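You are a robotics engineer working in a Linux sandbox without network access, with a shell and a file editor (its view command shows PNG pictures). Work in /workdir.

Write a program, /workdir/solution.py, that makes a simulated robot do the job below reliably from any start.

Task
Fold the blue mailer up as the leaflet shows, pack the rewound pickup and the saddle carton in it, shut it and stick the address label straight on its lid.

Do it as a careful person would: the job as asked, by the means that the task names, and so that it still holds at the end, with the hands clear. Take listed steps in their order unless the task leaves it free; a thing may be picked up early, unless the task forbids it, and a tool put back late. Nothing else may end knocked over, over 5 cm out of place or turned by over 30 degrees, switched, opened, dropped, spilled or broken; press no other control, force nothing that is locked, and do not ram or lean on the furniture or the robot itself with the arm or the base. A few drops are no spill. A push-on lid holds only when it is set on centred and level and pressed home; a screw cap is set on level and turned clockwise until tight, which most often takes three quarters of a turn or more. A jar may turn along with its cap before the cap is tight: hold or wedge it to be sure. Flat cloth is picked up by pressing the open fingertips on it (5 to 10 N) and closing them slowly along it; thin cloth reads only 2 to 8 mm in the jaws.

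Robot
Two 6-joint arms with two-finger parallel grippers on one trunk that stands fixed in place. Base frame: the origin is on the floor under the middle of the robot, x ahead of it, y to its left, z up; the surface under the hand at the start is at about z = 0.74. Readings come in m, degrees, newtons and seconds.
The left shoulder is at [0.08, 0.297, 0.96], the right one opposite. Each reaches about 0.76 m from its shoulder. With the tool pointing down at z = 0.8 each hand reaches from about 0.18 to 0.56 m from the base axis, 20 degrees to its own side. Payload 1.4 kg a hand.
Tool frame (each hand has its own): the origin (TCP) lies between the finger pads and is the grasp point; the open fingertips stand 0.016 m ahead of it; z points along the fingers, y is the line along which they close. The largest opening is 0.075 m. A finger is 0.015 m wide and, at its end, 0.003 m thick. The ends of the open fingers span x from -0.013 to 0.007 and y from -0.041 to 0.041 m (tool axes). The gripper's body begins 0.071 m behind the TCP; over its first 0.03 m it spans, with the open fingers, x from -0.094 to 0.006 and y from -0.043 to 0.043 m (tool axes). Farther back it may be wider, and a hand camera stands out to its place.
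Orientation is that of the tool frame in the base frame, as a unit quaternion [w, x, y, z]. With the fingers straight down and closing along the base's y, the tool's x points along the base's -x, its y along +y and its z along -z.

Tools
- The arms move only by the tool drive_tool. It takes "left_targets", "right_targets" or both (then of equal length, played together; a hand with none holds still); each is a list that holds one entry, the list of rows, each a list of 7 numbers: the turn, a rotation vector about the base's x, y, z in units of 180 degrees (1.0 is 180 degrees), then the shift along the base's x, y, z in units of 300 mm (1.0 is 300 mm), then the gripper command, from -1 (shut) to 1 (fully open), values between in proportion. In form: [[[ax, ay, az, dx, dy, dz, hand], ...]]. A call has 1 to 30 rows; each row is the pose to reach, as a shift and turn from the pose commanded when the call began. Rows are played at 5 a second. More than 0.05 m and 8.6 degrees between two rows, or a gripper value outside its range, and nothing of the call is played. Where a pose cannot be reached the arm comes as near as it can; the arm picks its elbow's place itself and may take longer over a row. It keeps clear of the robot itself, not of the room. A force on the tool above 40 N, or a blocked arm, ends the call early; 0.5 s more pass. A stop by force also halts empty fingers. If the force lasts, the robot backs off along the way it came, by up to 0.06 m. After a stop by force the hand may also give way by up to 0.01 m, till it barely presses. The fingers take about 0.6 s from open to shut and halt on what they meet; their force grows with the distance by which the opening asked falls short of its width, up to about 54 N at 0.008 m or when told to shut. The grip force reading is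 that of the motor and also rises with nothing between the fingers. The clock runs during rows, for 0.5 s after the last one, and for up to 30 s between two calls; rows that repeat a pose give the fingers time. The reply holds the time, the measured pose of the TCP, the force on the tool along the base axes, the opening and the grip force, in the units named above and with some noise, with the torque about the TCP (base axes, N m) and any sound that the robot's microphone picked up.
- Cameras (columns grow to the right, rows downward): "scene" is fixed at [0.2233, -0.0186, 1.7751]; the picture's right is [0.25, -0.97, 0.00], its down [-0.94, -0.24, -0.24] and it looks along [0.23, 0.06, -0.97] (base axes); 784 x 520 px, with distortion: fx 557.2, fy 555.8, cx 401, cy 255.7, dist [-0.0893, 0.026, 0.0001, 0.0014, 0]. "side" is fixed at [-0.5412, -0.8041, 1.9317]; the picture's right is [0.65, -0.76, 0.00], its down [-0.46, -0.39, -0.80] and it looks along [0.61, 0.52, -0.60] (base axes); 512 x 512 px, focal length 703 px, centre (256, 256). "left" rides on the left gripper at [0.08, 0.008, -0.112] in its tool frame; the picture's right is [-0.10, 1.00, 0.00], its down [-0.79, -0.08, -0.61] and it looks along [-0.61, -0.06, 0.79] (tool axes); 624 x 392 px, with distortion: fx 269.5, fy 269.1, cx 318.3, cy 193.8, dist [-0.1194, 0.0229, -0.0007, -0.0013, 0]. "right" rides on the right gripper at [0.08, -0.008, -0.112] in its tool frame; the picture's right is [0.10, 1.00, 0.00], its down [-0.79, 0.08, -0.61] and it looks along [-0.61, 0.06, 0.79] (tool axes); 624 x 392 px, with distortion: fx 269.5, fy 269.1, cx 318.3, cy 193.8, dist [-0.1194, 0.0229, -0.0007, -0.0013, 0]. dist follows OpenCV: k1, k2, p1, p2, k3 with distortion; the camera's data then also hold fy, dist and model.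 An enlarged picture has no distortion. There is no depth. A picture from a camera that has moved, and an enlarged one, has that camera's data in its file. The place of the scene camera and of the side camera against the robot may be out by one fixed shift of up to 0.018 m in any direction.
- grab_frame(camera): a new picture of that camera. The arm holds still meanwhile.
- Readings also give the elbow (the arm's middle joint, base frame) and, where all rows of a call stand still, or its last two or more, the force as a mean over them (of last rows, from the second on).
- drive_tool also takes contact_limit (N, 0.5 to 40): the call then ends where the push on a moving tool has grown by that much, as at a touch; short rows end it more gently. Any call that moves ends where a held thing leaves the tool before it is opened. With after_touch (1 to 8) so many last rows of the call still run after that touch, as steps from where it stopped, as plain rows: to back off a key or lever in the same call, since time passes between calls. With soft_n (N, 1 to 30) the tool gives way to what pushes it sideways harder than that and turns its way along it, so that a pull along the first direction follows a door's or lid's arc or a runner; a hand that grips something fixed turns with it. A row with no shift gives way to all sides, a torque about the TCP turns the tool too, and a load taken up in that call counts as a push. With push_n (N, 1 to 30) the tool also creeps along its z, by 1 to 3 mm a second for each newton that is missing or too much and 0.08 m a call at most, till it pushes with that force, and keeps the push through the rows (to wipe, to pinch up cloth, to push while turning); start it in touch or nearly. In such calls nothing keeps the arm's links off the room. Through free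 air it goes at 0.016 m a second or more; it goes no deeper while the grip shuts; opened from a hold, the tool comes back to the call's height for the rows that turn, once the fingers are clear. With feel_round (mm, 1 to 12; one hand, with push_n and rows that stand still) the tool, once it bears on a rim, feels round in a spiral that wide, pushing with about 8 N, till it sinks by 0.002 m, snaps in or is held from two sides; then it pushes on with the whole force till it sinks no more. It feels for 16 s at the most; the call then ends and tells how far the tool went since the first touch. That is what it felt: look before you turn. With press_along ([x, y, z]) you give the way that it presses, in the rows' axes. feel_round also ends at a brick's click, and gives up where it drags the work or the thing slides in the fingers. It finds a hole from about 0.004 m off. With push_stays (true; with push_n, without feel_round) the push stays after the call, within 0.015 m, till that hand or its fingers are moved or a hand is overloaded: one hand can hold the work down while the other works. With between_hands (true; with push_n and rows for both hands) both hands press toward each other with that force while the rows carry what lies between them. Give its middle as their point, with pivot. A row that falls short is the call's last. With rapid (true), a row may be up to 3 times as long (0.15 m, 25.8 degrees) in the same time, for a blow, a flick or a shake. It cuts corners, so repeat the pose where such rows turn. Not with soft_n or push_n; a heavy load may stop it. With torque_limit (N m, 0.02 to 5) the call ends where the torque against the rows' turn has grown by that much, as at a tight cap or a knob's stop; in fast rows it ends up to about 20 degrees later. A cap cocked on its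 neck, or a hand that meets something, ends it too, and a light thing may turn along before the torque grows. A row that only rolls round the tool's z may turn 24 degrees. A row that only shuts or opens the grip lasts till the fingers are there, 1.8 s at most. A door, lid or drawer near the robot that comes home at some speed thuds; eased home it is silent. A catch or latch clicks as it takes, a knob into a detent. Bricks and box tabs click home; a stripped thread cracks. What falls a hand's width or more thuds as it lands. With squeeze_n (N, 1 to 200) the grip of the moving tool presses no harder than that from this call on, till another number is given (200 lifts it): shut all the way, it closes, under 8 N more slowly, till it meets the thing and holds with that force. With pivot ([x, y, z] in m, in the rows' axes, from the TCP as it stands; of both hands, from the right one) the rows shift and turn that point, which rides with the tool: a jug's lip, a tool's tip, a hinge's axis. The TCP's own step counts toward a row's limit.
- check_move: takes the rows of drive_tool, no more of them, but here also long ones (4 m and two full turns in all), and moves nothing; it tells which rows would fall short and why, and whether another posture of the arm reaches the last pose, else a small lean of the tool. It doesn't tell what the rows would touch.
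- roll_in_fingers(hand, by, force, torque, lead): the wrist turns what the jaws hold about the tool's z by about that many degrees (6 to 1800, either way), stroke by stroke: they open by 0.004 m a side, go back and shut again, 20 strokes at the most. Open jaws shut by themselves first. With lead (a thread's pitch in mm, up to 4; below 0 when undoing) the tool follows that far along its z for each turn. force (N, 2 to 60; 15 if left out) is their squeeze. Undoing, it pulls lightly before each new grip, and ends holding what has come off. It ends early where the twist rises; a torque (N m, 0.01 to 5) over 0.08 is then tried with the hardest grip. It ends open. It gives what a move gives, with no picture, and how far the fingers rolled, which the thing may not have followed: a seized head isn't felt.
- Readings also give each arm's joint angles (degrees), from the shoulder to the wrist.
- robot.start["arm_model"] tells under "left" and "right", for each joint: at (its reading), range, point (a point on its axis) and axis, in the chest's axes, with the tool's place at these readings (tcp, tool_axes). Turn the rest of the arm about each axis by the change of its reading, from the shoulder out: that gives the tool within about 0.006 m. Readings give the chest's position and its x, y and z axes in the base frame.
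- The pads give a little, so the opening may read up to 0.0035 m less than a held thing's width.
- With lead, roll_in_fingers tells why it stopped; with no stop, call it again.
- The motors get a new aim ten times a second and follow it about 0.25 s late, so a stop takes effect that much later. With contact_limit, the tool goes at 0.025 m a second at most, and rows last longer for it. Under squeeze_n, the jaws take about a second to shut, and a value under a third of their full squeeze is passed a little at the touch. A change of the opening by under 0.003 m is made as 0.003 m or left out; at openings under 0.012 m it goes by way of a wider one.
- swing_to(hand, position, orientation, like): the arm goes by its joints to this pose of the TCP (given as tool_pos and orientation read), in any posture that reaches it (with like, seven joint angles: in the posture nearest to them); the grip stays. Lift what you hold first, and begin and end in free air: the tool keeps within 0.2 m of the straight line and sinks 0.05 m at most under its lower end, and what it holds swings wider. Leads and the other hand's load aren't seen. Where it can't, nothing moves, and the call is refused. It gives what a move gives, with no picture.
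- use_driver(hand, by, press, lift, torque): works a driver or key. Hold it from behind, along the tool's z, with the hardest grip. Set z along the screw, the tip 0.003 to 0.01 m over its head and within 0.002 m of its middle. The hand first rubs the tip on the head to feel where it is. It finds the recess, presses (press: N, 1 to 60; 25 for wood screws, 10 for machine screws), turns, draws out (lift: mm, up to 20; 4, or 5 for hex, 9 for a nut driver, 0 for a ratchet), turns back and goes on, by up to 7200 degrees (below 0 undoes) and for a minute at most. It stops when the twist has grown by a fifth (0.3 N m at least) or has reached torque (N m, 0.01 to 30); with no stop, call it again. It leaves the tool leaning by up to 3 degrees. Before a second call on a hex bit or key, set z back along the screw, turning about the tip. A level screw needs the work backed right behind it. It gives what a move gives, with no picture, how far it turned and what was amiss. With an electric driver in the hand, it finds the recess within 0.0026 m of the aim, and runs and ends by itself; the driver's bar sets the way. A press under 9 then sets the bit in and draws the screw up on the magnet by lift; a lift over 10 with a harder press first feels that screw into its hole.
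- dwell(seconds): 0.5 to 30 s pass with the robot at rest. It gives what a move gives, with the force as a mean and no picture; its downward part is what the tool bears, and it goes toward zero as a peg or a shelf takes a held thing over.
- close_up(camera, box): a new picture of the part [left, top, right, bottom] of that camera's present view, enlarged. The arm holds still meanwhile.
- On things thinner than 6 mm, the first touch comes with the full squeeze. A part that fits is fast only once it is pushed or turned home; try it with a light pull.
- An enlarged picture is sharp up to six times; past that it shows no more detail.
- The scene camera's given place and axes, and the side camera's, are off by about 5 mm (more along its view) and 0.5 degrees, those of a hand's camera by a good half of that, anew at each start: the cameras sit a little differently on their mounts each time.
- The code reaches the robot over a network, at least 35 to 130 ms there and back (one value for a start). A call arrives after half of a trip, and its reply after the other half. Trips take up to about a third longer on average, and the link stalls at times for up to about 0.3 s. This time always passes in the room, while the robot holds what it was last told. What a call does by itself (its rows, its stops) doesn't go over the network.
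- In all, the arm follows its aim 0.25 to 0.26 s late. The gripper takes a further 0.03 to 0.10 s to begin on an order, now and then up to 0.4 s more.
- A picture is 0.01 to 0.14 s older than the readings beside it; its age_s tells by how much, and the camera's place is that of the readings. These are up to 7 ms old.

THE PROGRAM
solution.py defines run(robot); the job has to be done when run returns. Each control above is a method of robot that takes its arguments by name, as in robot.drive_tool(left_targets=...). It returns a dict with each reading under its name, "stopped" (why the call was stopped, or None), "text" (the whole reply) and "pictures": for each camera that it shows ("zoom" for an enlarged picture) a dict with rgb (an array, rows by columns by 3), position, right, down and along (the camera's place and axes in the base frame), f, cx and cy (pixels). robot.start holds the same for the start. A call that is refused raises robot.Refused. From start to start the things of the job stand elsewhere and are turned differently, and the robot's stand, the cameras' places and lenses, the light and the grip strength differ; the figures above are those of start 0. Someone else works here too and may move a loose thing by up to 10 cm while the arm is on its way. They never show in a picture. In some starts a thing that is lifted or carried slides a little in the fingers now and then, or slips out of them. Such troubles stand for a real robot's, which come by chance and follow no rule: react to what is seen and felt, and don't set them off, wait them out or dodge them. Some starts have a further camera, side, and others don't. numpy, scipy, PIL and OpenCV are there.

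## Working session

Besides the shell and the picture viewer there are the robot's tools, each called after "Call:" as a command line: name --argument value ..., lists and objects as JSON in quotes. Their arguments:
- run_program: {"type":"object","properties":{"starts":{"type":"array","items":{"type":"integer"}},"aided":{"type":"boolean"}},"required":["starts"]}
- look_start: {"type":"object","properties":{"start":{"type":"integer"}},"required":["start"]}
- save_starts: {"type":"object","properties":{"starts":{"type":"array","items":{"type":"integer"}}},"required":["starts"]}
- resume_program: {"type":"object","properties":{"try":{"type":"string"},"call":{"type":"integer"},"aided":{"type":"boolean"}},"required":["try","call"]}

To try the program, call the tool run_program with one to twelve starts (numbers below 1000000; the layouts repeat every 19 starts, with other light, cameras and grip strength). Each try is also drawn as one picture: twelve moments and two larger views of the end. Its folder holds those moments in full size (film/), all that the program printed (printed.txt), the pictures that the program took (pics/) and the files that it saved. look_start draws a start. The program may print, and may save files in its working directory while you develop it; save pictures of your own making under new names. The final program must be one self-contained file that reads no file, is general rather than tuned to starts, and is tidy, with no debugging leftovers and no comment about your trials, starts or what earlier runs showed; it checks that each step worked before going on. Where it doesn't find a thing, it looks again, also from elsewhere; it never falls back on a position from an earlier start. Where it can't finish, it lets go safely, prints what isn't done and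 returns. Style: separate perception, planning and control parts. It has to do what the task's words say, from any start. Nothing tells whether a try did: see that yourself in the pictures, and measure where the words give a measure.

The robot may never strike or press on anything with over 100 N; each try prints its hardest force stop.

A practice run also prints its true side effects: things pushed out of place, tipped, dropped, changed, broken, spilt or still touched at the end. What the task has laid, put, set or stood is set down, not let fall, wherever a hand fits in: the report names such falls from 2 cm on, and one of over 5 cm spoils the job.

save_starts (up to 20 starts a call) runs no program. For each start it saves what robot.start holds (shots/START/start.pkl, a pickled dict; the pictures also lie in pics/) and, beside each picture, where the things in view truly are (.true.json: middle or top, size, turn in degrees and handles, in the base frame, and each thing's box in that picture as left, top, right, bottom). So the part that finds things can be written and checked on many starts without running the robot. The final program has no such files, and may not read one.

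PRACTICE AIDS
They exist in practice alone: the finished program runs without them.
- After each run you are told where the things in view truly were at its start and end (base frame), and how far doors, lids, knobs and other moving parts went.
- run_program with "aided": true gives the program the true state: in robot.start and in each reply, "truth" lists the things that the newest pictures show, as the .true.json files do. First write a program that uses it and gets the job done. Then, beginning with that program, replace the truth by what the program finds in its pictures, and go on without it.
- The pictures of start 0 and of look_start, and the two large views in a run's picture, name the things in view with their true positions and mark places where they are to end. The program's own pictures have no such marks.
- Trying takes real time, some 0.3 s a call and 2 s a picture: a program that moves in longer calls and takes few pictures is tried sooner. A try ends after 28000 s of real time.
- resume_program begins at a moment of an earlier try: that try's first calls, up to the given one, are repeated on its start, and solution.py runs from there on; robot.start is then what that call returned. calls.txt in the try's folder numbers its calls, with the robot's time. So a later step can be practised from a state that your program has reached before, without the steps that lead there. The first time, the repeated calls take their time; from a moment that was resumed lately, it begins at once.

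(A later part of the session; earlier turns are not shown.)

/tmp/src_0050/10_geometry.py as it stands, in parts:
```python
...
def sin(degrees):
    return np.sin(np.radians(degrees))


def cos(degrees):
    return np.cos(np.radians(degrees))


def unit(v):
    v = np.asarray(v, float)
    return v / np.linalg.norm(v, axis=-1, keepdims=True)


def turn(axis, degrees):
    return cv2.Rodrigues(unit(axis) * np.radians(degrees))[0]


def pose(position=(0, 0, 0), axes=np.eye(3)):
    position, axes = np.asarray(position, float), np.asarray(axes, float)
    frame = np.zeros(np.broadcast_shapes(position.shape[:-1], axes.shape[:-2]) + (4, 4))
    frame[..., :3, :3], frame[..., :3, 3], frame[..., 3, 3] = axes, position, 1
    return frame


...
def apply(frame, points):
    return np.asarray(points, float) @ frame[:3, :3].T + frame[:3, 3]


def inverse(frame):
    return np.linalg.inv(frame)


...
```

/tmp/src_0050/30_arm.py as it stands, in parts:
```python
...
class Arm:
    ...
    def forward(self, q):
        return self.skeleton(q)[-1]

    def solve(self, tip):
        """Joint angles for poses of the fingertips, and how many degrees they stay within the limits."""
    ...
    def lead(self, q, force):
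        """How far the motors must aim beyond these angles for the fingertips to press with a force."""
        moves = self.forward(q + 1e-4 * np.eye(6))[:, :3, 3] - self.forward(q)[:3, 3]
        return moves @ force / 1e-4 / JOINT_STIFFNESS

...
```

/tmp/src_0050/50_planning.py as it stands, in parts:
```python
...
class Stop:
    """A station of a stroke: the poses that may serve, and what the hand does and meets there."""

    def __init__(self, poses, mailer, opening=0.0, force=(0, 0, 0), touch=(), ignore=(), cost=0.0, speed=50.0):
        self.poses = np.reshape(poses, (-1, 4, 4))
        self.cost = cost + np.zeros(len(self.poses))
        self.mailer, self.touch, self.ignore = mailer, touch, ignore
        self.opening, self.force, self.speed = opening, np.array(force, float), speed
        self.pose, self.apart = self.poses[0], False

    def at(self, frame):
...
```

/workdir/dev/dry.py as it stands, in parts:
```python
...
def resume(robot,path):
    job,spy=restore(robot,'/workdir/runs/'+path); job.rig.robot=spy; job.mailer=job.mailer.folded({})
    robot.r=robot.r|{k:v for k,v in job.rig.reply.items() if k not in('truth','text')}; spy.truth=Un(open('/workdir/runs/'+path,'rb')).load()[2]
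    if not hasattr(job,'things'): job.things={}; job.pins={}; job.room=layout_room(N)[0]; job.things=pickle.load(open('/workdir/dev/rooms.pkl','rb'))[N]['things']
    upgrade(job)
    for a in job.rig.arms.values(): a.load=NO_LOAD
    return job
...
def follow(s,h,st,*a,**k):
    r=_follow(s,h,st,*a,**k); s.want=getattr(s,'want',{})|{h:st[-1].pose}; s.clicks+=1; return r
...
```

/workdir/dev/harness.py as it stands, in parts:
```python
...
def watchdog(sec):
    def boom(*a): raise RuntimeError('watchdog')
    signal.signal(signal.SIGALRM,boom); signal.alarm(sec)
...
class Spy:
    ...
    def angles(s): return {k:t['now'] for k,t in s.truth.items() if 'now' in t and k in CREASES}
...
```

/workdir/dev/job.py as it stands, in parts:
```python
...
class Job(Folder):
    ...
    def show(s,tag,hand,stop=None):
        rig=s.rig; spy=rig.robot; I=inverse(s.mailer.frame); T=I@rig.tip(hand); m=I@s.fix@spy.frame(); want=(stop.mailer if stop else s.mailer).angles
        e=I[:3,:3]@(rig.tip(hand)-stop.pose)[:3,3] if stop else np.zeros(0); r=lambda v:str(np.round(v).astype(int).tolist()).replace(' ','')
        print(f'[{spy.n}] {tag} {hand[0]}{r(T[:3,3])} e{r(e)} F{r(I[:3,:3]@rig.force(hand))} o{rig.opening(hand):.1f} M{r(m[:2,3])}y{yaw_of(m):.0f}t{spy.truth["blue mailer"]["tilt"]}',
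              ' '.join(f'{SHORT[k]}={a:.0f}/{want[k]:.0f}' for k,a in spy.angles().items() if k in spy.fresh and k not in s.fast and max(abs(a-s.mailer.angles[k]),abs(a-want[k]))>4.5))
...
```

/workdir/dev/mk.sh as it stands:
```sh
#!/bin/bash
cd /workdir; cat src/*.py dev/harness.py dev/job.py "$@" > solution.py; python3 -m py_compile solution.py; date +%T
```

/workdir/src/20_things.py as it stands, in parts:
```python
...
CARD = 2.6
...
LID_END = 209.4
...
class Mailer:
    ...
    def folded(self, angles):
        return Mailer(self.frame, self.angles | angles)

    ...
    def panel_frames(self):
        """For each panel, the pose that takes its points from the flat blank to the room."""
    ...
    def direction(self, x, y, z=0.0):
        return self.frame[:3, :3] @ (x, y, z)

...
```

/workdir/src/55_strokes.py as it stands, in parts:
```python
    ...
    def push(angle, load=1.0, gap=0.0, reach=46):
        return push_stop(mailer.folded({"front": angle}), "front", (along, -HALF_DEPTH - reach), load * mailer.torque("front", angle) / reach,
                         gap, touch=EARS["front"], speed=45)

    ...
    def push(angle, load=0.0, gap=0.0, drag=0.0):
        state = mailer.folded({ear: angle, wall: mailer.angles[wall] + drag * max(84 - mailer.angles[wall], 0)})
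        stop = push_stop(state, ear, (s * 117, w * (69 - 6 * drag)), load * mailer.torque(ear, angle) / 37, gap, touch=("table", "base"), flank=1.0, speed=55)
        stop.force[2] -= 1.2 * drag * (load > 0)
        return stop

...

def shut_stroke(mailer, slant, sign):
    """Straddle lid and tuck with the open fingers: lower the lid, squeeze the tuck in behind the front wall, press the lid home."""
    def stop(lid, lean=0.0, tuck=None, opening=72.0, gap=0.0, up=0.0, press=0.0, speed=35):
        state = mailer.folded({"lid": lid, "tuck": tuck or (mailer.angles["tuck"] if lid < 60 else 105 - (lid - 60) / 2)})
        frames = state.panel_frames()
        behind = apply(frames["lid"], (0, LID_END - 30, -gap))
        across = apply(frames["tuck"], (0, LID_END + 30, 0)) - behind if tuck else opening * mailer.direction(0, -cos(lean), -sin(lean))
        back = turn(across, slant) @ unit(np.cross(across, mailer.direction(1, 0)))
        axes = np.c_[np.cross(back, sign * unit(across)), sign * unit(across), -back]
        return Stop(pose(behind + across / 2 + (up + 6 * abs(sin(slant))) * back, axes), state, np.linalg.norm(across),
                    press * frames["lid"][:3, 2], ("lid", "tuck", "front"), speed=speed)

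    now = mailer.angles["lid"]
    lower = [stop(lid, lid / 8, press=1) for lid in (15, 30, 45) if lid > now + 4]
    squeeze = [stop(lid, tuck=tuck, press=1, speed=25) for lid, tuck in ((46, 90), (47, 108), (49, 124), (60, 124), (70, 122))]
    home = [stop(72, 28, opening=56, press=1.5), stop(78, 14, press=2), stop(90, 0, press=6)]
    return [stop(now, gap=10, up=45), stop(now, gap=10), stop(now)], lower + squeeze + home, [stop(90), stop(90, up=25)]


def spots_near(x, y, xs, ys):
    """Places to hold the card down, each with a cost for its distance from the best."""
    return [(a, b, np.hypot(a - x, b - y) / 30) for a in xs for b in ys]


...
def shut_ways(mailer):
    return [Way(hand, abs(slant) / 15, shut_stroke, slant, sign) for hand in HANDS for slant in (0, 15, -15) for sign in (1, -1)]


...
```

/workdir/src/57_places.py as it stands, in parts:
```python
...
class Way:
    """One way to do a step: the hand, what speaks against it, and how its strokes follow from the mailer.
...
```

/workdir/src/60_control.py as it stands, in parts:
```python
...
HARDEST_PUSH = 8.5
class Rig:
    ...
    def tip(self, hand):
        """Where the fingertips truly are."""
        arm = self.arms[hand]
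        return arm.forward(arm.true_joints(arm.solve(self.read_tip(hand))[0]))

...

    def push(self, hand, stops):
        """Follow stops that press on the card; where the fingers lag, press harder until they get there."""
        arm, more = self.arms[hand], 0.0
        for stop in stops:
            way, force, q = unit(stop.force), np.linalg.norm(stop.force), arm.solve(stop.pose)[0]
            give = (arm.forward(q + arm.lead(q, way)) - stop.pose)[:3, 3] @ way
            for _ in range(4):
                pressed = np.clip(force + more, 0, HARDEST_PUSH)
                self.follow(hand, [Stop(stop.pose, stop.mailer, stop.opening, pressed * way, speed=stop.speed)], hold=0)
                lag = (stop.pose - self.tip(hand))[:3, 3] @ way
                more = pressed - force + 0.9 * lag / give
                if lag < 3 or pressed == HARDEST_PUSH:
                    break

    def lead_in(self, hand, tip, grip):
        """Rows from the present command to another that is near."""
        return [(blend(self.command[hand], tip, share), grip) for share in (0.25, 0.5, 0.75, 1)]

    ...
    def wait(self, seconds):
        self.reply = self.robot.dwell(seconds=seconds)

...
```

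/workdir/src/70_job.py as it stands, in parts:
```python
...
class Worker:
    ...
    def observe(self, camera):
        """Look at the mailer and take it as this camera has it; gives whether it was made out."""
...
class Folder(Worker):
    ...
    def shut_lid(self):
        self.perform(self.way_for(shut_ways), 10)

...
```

```bash
cd /workdir; python3 - <<'E'
p='src/55_strokes.py'; s=open(p).read()
a=s.index('def shut_stroke'); b=s.index('def spots_near')
s=s[:a]+'''def shut_stroke(mailer, leaning, slant, sign):
    """Wedge lid and tuck between the fingers, lower them until the tuck is behind the front wall, and press the lid home."""
    def stop(lid, lean, depth, opening, down=0.0, gap=0.0, speed=32):
        frame = mailer.folded({"lid": lid}).panel_frames()["lid"]
        behind, across = apply(frame, (0, LID_END - depth, -gap)), mailer.direction(0, -cos(leaning * lean), -sin(leaning * lean))
        _, along, inside = apply(inverse(frame), behind + opening * across) - (0, LID_END, CARD)
        tuck = np.clip(np.degrees(np.arctan2(inside, along)), min(mailer.angles["tuck"], 90), 180) if inside > 0 else 90
        back = turn(across, slant) @ np.cross(across, mailer.direction(1, 0))
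        axes = np.c_[np.cross(back, sign * across), sign * across, -back]
        return Stop(pose(behind + across * opening / 2 + 6 * abs(sin(slant)) * back, axes), mailer.folded({"lid": lid, "tuck": tuck}),
                    opening, -down * Z, ("lid", "tuck", "front"), speed=speed)

    now = mailer.angles["lid"]
    take = [stop(now, now / 2, *row) for row in ((-22, 43, 0, 6), (0, 41, 0, 5), (17, 37, 2, 3), (32, 29, 3))]
    lower = [stop(*row) for row in ((14, 6, 34, 29, 6), (28, 14, 35, 29, 6), (42, 22, 36, 29, 4), (56, 29, 38, 29, 3), (67, 34, 38, 32, 3))
             if row[0] > now + 5]
    home = [stop(*row) for row in ((69, 24, 37, 38, 2), (72, 10, 34, 50, 2), (80, 0, 30, 60, 3), (91, 0, 26, 60, 7))]
    return take, lower + home, [stop(90, 0, 26, 60), stop(90, 0, 26, 60, gap=25)]


'''+s[b:]
s=s.replace('''[Way(hand, abs(slant) / 15, shut_stroke, slant, sign) for hand in HANDS for slant in (0, 15, -15) for sign in (1, -1)]''','''[Way(hand, abs(slant) / 15 + 4 * (1 - leaning), shut_stroke, leaning, slant, sign)
            for hand in HANDS for leaning in (1, 0.8) for slant in (0, 15, -15) for sign in (1, -1)]''')
open(p,'w').write(s)
E
cat > dev/e37.py <<'E'
def run(robot):
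    watchdog(900)
    j=resume(robot,'071_start3/ck_wings.pkl'); rig=j.rig; spy=rig.robot; j.every=1; j.cheat=1
    j.shut_lid()
    rig.wait(5); h=min(HANDS,key=lambda h:rig.tip(h)[2,3]); rig.follow(h,[Stop(pose(90*Z)@rig.tip(h),j.mailer,60)]); j.show('up',h); j.observe('scene')
E
dev/mk.sh dev/e37.py; timeout 500 python3 dev/dry.py 3 2>&1 | cut -c1-220 | tail -40
```

```text
01:22:39
way right shut_stroke[1,0,-1] 0s 0@90c180 6@-90c-180 22@-90c180 29@-90c180 24@-90c180 0@-180c180
sim s 34.2
```

Call:
resume_program --try "071_start3" --call 329 --aided true

```text
start 3: the program ran to its end; ended at 894 s after 23 calls; force stops 0; side effects: none; picture: runs/072_start3/film.png
truly, at the start (base frame, m): blue mailer middle [0.355, -0.138, 0.741], turned -66.0 degrees; rewound pickup middle [0.29, 0.15, 0.748], turned 126.0 degrees; blue mailer inside top [0.358, -0.136, 0.743], turned -66.0 degrees; saddle carton middle [0.476, 0.147, 0.748], turned 41.0 degrees; address label middle [0.341, -0.446, 0.815], turned -94.0 degrees; blue mailer right front ear middle [0.325, -0.263, 0.741], turned to -0.0 degrees (shut 90.0, open 0.0); blue mailer front wall middle [0.282, -0.171, 0.741], turned to 0.0 degrees (shut 90.0, open 0.0); blue mailer right outer wall middle [0.401, -0.24, 0.741], turned to -0.0 degrees (shut 90.0, open 0.0); blue mailer right wall top middle [0.414, -0.27, 0.741], turned to -0.0 degrees (shut 90.0, open 0.0); blue mailer right inner wall middle [0.427, -0.298, 0.741], turned to -0.0 degrees (shut 90.0, open 0.0); label feeder middle [0.383, -0.45, 0.777], turned -94.0 degrees; blue mailer right back ear middle [0.469, -0.198, 0.741], turned to 0.0 degrees (shut 90.0, open 0.0); blue mailer left front ear middle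 [0.241, -0.077, 0.741], turned to -0.0 degrees (shut 90.0, open 0.0); blue mailer back wall middle [0.428, -0.104, 0.741], turned to -0.0 degrees (shut 90.0, open 0.0); blue mailer left outer wall middle [0.309, -0.035, 0.741], turned to -0.0 degrees (shut 90.0, open 0.0); blue mailer left wall top middle [0.295, -0.006, 0.741], turned to -0.0 degrees (shut 90.0, open 0.0)
truly, at the end (base frame, m): blue mailer middle [0.377, -0.105, 0.741], turned -68.0 degrees; rewound pickup middle [0.362, -0.111, 0.752], turned 115.0 degrees; blue mailer inside top [0.381, -0.104, 0.743], turned -68.0 degrees; saddle carton middle [0.404, -0.1, 0.751], turned -68.0 degrees; address label middle [0.341, -0.446, 0.815], turned -94.0 degrees; blue mailer tuck flap middle [0.345, -0.118, 0.859], turned to 88.1 degrees (shut 90.0, open 0.0); blue mailer lid middle [0.393, -0.099, 0.837], turned to 39.4 degrees (shut 90.0, open 0.0); blue mailer left lid wing middle [0.352, -0.037, 0.824], turned to 88.2 degrees (shut 90.0, open 0.0); blue mailer right lid wing middle [0.404, -0.17, 0.824], turned to 94.1 degrees (shut 90.0, open 0.0); blue mailer left wall top middle [0.347, -0.03, 0.8], turned to 87.0 degrees (shut 90.0, open 0.0); blue mailer right wall top middle [0.407, -0.18, 0.8], turned to 79.9 degrees (shut 90.0, open 0.0); blue mailer front wall middle [0.329, -0.124, 0.77], turned to 89.5 degrees (shut 90.0, open 0.0); blue mailer back wall middle [0.424, -0.086, 0.771], turned to 91.3 degrees (shut 90.0, open 0.0); blue mailer left inner wall middle [0.349, -0.034, 0.772], turned to 92.3 degrees (shut 90.0, open 0.0); blue mailer right inner wall middle [0.405, -0.176, 0.773], turned to 99.3 degrees (shut 90.0, open 0.0); blue mailer left front ear middle [0.32, -0.041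, 0.769], turned to 89.4 degrees (shut 90.0, open 0.0)
truly, parts that move: blue mailer right front ear turns from 90 (shut) to 0 (open) degrees: -0 at the start, -0 to -0 on the way, -0 at the end; blue mailer front wall turns from 90 (shut) to 0 (open) degrees: 0 at the start, 0 to 89.5 on the way, 89.5 at the end; blue mailer right outer wall turns from 90 (shut) to 0 (open) degrees: -0 at the start, -0 to 89.6 on the way, 89.6 at the end; blue mailer right wall top turns from 90 (shut) to 0 (open) degrees: -0 at the start, -0 to 79.9 on the way, 79.9 at the end; blue mailer right inner wall turns from 90 (shut) to 0 (open) degrees: -0 at the start, -0 to 99.3 on the way, 99.3 at the end; blue mailer right back ear turns from 90 (shut) to 0 (open) degrees: 0 at the start, 0 to 89.5 on the way, 89.5 at the end; blue mailer left front ear turns from 90 (shut) to 0 (open) degrees: -0 at the start, -0 to 89.4 on the way, 89.4 at the end; blue mailer back wall turns from 90 (shut) to 0 (open) degrees: -0 at the start, -0 to 91.3 on the way, 91.3 at the end
way right shut_stroke[1,0,-1] 0s 0@90c180 6@-90c-180 22@-90c180 29@-90c180 24@-90c180 0@-180c180
[331] seen r d[-1,5,-3]y-0 front=91 back=90 tuck=91 lw=85 rw=94
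[332] 1/4 r[0,40,181] e[0,-2,0] F[1,-4,-1] o42.1 M[0,0]y0t0 
[333] 2/4 r[-1,41,160] e[-1,1,1] F[0,1,0] o42.1 M[0,0]y0t0 
[334] 3/4 r[0,38,142] e[0,-3,0] F[0,1,3] o36.0 M[0,0]y0t0 tuck=115/119
[335] 4/4 r[0,36,129] e[0,-5,2] F[1,0,4] o29.2 M[0,0]y0t0 tuck=134/141
[336] 1/9 r[0,23,114] e[0,-1,-9] F[-1,3,4] o29.2 M[0,0]y0t0 lid=10/14 tuck=145/139
[337] 2/9 r[1,14,110] e[1,5,-5] F[0,7,2] o29.5 M[0,0]y0t0 lid=17/28 tuck=145/138
[338] 3/9 r[0,6,104] e[0,8,1] F[0,3,3] o29.5 M[0,0]y0t0 lid=25/42 tuck=145/137
[339] 4/9 r[0,0,96] e[0,11,8] F[0,2,4] o29.5 M[0,0]y0t0 lid=33/56 tuck=147/137
[340] 5/9 r[0,-6,86] e[0,11,10] F[1,2,4] o31.7 M[0,0]y-1t0 lid=43/67 tuck=145/131
[341] 6/9 r[-1,-11,85] e[-1,12,9] F[0,-1,4] o38.2 M[0,-2]y-1t0 lid=44/69 tuck=136/113
[342] 7/9 r[0,-12,90] e[0,22,12] F[0,-1,3] o48.2 M[0,-2]y-1t0 lid=37/72 tuck=125/88
[343] 8/9 r[-1,-14,88] e[-1,32,15] F[-1,0,5] o60.5 M[0,-2]y-1t0 lid=34/80 tuck=112/88
[344] 9/9 r[-1,-20,71] e[-1,32,10] F[0,1,6] o60.5 M[0,-3]y-1t0 lid=57/91 tuck=116/90
  !![346] stopped in row 1 (right hand): the held thing left the tool; the commanded pose is now the measured one ['stopped in row 1 (right hand): the held thing left the tool; the commanded pose is now the measured one']
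[347] 1/2 r[-1,-32,69] e[-1,20,8] F[0,6,2] o60.1 M[0,-9]y-1t0 lid=68/90 tuck=105/90
[348] 2/2 r[0,-50,83] e[0,1,-3] F[0,0,0] o60.1 M[1,-30]y-1t0 lid=54/90 tuck=101/90
[349] UNSEEN r d[0,0,0]y0 front=89 back=89 lid=90?12!54 tuck=90?12!101 lw=88 rw=94
CK 349 349
[351] up r[0,-56,170] e[] F[2,-3,-2] o59.8 M[1,-30]y0t0 lid=39/54 tuck=88/101
[352] seen s d[2,-22,0]y1 front=83!90 back=91 lid=48!39 tuck=79!88 lw=84 rw=94
```

```bash
cd /workdir; python3 - <<'E'
p='src/55_strokes.py'; s=open(p).read()
s=s.replace('''    def stop(lid, lean, depth, opening, down=0.0, gap=0.0, speed=32):''','''    def stop(lid, lean, depth, opening, press=0.0, down=0.0, gap=0.0):''')
s=s.replace('''opening, -down * Z, ("lid", "tuck", "front"), speed=speed)''','''opening, press * frame[:3, 2] - down * Z, ("lid", "tuck", "front"), speed=32, toward=frame[:3, 2])''')
s=s.replace('''((-22, 43, 0, 6), (0, 41, 0, 5), (17, 37, 2, 3), (32, 29, 3))]''','''((-22, 43, 0, 0, 6), (0, 41, 0, 0, 5), (17, 37, 0, 2, 3), (30, 29, 0, 3))]''')
s=s.replace('''((14, 6, 34, 29, 6), (28, 14, 35, 29, 6), (42, 22, 36, 29, 4), (56, 29, 38, 29, 3), (67, 34, 38, 32, 3))''','''((14, 6, 32, 29, 2, 3.5), (28, 14, 33, 29, 3, 2.5), (42, 22, 34, 29, 3, 1), (56, 29, 35, 29, 3), (68, 34, 35, 31, 3))''')
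s=s.replace('''((69, 24, 37, 38, 2), (72, 10, 34, 50, 2), (80, 0, 30, 60, 3), (91, 0, 26, 60, 7))]''','''((70, 22, 34, 38, 3), (73, 8, 31, 50, 3), (81, 0, 28, 60, 3), (92, 0, 26, 60, 5))]''')
s=s.replace("shut_stroke, leaning, slant, sign)\n","shut_stroke, leaning, slant, sign, pushes=True)\n")
open(p,'w').write(s)
p='src/50_planning.py'; s=open(p).read()
s=s.replace("cost=0.0, speed=50.0):\n        self.poses","cost=0.0, speed=50.0, toward=None):\n        self.poses")
s=s.replace("        self.pose, self.apart = self.poses[0], False\n","        self.pose, self.apart, self.toward = self.poses[0], False, toward\n")
open(p,'w').write(s)
p='src/60_control.py'; s=open(p).read()
a=s.index('    def push(self'); b=s.index('    def lead_in')
s=s[:a]+'''    def push(self, hand, stops):
        """Follow stops that press on the card; where the fingers lag, press harder until they get there."""
        arm, more = self.arms[hand], 0.0
        for stop in stops:
            way, q = unit(stop.force if stop.toward is None else stop.toward), arm.solve(stop.pose)[0]
            give, planned = (arm.forward(q + arm.lead(q, way)) - stop.pose)[:3, 3] @ way, stop.force @ way
            for _ in range(4):
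                more = np.clip(more, -planned, HARDEST_PUSH - planned)
                self.follow(hand, [Stop(stop.pose, stop.mailer, stop.opening, stop.force + more * way, speed=stop.speed)], hold=0)
                lag, hardest = (stop.pose - self.tip(hand))[:3, 3] @ way, planned + more > HARDEST_PUSH - 0.1
                more += 0.9 * lag / give
                if lag < 3 or hardest:
                    break

'''+s[b:]
open(p,'w').write(s)
E
dev/mk.sh dev/e37.py; timeout 500 python3 dev/dry.py 3 2>&1 | cut -c1-220 | tail -40
```

```text
01:24:28
way right shut_stroke[1,0,-1] 0s 0@90c180 6@-90c-180 22@-90c180 29@-90c180 22@-90c180 0@-180c180
sim s 32.4
```

Call:
resume_program --try "071_start3" --call 329 --aided true

```text
start 3: the program ran to its end; ended at 892 s after 26 calls; force stops 0; side effects: none; picture: runs/073_start3/film.png
truly, at the start (base frame, m): blue mailer middle [0.355, -0.138, 0.741], turned -66.0 degrees; rewound pickup middle [0.29, 0.15, 0.748], turned 126.0 degrees; blue mailer inside top [0.358, -0.136, 0.743], turned -66.0 degrees; saddle carton middle [0.476, 0.147, 0.748], turned 41.0 degrees; address label middle [0.341, -0.446, 0.815], turned -94.0 degrees; blue mailer right front ear middle [0.325, -0.263, 0.741], turned to -0.0 degrees (shut 90.0, open 0.0); blue mailer front wall middle [0.282, -0.171, 0.741], turned to 0.0 degrees (shut 90.0, open 0.0); blue mailer right outer wall middle [0.401, -0.24, 0.741], turned to -0.0 degrees (shut 90.0, open 0.0); blue mailer right wall top middle [0.414, -0.27, 0.741], turned to -0.0 degrees (shut 90.0, open 0.0); blue mailer right inner wall middle [0.427, -0.298, 0.741], turned to -0.0 degrees (shut 90.0, open 0.0); label feeder middle [0.383, -0.45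, 0.777], turned -94.0 degrees; blue mailer right back ear middle [0.469, -0.198, 0.741], turned to 0.0 degrees (shut 90.0, open 0.0); blue mailer left front ear middle [0.241, -0.077, 0.741], turned to -0.0 degrees (shut 90.0, open 0.0); blue mailer back wall middle [0.428, -0.104, 0.741], turned to -0.0 degrees (shut 90.0, open 0.0); blue mailer left outer wall middle [0.309, -0.035, 0.741], turned to -0.0 degrees (shut 90.0, open 0.0); blue mailer left wall top middle [0.295, -0.006, 0.741], turned to -0.0 degrees (shut 90.0, open 0.0)
truly, at the end (base frame, m): blue mailer middle [0.396, -0.095, 0.741], turned -68.0 degrees; rewound pickup middle [0.382, -0.101, 0.752], turned 115.0 degrees; blue mailer inside top [0.4, -0.094, 0.743], turned -68.0 degrees; saddle carton middle [0.424, -0.09, 0.751], turned -68.0 degrees; address label middle [0.341, -0.446, 0.815], turned -94.0 degrees; blue mailer lid middle [0.397, -0.095, 0.81], turned to 76.5 degrees (shut 90.0, open 0.0); blue mailer tuck flap middle [0.351, -0.113, 0.795], turned to 100.3 degrees (shut 90.0, open 0.0); blue mailer left wall top middle [0.367, -0.021, 0.8], turned to 87.0 degrees (shut 90.0, open 0.0); blue mailer right wall top middle [0.426, -0.17, 0.8], turned to 79.8 degrees (shut 90.0, open 0.0); blue mailer front wall middle [0.348, -0.114, 0.77], turned to 89.2 degrees (shut 90.0, open 0.0); blue mailer left lid wing middle [0.366, -0.029, 0.789], turned to 88.6 degrees (shut 90.0, open 0.0); blue mailer right lid wing middle [0.419, -0.162, 0.79], turned to 94.1 degrees (shut 90.0, open 0.0); blue mailer left front ear middle [0.339, -0.032, 0.769], turned to 89.4 degrees (shut 90.0, open 0.0); blue mailer left inner wall middle [0.368, -0.024, 0.772], turned to 92.2 degrees (shut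 90.0, open 0.0); blue mailer right inner wall middle [0.424, -0.166, 0.773], turned to 99.3 degrees (shut 90.0, open 0.0); blue mailer back wall middle [0.443, -0.076, 0.771], turned to 91.3 degrees (shut 90.0, open 0.0)
truly, parts that move: blue mailer right front ear turns from 90 (shut) to 0 (open) degrees: -0 at the start, -0 to 89.4 on the way, 89.4 at the end; blue mailer front wall turns from 90 (shut) to 0 (open) degrees: 0 at the start, 0 to 89.4 on the way, 89.2 at the end; blue mailer right outer wall turns from 90 (shut) to 0 (open) degrees: -0 at the start, -0 to 89.6 on the way, 89.6 at the end; blue mailer right wall top turns from 90 (shut) to 0 (open) degrees: -0 at the start, -0 to 79.8 on the way, 79.8 at the end; blue mailer right inner wall turns from 90 (shut) to 0 (open) degrees: -0 at the start, -0 to 99.3 on the way, 99.3 at the end; blue mailer right back ear turns from 90 (shut) to 0 (open) degrees: 0 at the start, 0 to 89.5 on the way, 89.5 at the end; blue mailer left front ear turns from 90 (shut) to 0 (open) degrees: -0 at the start, -0 to 89.4 on the way, 89.4 at the end; blue mailer back wall turns from 90 (shut) to 0 (open) degrees: -0 at the start, -0 to 91.3 on the way, 91.3 at the end
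way right shut_stroke[1,0,-1] 0s 0@90c180 6@-90c-180 22@-90c180 29@-90c180 22@-90c180 0@-180c180
[331] seen r d[-1,6,-2]y-0 front=91 back=90 tuck=91 lw=85 rw=94
[332] 1/4 r[0,40,182] e[0,-1,1] F[1,-4,0] o42.1 M[0,0]y0t0 
[333] 2/4 r[-1,42,161] e[-1,1,2] F[0,2,0] o42.1 M[0,0]y0t0 
[334] 3/4 r[0,38,144] e[0,-3,1] F[0,-1,2] o36.0 M[0,0]y0t0 tuck=113/119
[335] 4/4 r[0,36,131] e[0,-5,2] F[1,0,4] o29.2 M[0,0]y0t0 tuck=133/139
[336] push 4.4N r[0,17,118] e[0,-6,-6] F[-1,3,4] o29.2 M[0,-2]y0t0 lid=10/14
[337] push 4.0N r[0,7,113] e[0,-2,-3] F[0,7,2] o29.5 M[0,-3]y0t0 lid=19/28 tuck=140/136
[338] push 2.7N r[-1,-1,107] e[-1,3,3] F[0,4,4] o29.2 M[0,-3]y0t0 lid=28/42 tuck=141/135
[339] push 3.0N r[-1,-2,106] e[-1,2,2] F[1,3,4] o29.5 M[0,-3]y0t0 lid=28/42 tuck=141/135
[340] push 2.5N r[-1,-10,94] e[-1,3,3] F[1,2,4] o29.5 M[0,-3]y0t0 lid=41/56 tuck=142/133
[341] push 2.9N r[-1,-13,91] e[-1,0,1] F[1,0,4] o29.9 M[-1,-4]y-1t0 lid=43/56 tuck=142/133
[342] push 3.0N r[-1,-19,80] e[-1,1,3] F[1,-1,6] o31.0 M[-1,-4]y-1t0 lid=55/68 tuck=140/128
[343] push 3.3N r[-1,-21,78] e[-1,-1,1] F[1,0,2] o31.0 M[-1,-4]y-1t0 lid=57/68 tuck=140/128
[344] push 3.4N r[0,-26,77] e[0,1,0] F[0,-3,3] o36.4 M[-1,-4]y-1t0 lid=60/70 tuck=129/105
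[345] push 3.4N r[-1,-36,78] e[-1,2,0] F[0,-1,1] o51.1 M[-2,-9]y0t0 lid=61/73 tuck=105/88
[346] push 3.5N r[-2,-42,75] e[-2,7,2] F[0,2,2] o60.5 M[-2,-9]y0t0 lid=67/81 tuck=104/88
[347] push 4.4N r[-1,-43,72] e[-1,6,-1] F[0,-1,4] o60.1 M[-2,-9]y0t0 lid=71/81 tuck=103/88
[348] push 6.4N r[0,-44,58] e[0,7,-1] F[-1,2,3] o60.1 M[-2,-9]y0t0 lid=88/92 tuck=92/90
[350] 1/2 r[-2,-47,60] e[-2,4,-1] F[0,0,-1] o60.1 M[-2,-9]y0t0 lid=86/90
[351] 2/2 r[-1,-52,83] e[-1,0,-3] F[0,0,-1] o60.1 M[-2,-9]y0t0 lid=76/90 tuck=100/90
[352] seen r d[-2,-12,3]y0 front=90 back=93 lid=95!76 tuck=90?12!100 lw=88 rw=94
CK 352 352
[354] up r[0,-41,167] e[] F[0,-1,-1] o60.1 M[0,0]y-0t0 
[355] seen s d[1,-4,0]y-0 front=89 back=93 lid=77 tuck=101?11 lw=88 rw=94
```

```bash
cd /workdir; ls; wc -l src/*.py dev/*.py | tail -80
```

```text
__pycache__
dev
pics
runs
shots
solution.py
src
start0
   181 src/57_places.py
   142 src/60_control.py
   320 src/70_job.py
    23 dev/a1.py
    17 dev/a2.py
    14 dev/a3.py
    27 dev/a4.py
    52 dev/a5.py
    18 dev/a6.py
    21 dev/a7.py
    14 dev/a8.py
    50 dev/a9.py
    14 dev/b1.py
    15 dev/b2.py
    18 dev/b3.py
    25 dev/b4.py
     8 dev/b5.py
    17 dev/b6.py
    12 dev/c1.py
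     5 dev/c2.py
     8 dev/c3.py
   162 dev/cal.py
    18 dev/d1.py
    21 dev/dry.py
    18 dev/e1.py
    28 dev/e10.py
    25 dev/e11.py
    22 dev/e12.py
    22 dev/e13.py
    12 dev/e14.py
    14 dev/e15.py
    13 dev/e16.py
    12 dev/e17.py
     9 dev/e18.py
     6 dev/e19.py
    24 dev/e2.py
     7 dev/e20.py
    12 dev/e21.py
    10 dev/e22.py
     6 dev/e23.py
     6 dev/e24.py
    11 dev/e24d.py
     7 dev/e25.py
    10 dev/e26.py
    14 dev/e27.py
     8 dev/e28.py
    17 dev/e29.py
    26 dev/e3.py
    18 dev/e30.py
    18 dev/e31.py
     5 dev/e32.py
     5 dev/e33.py
     9 dev/e34.py
     4 dev/e35.py
     4 dev/e36.py
     5 dev/e37.py
    23 dev/e4.py
     3 dev/e5.py
    27 dev/e6.py
    27 dev/e7.py
    26 dev/e8.py
    20 dev/e9.py
    21 dev/fake.py
    23 dev/geom0.py
    57 dev/harness.py
   117 dev/job.py
    91 dev/lib0.py
    43 dev/lib1.py
    47 dev/lib2.py
    27 dev/lib3.py
    13 dev/mont.py
     4 dev/sv.py
    10 dev/t1.py
    15 dev/t2.py
     5 dev/t3.py
    16 dev/v1.py
    21 dev/v2.py
    13 dev/v3.py
    14 dev/v4.py
  3809 total
```

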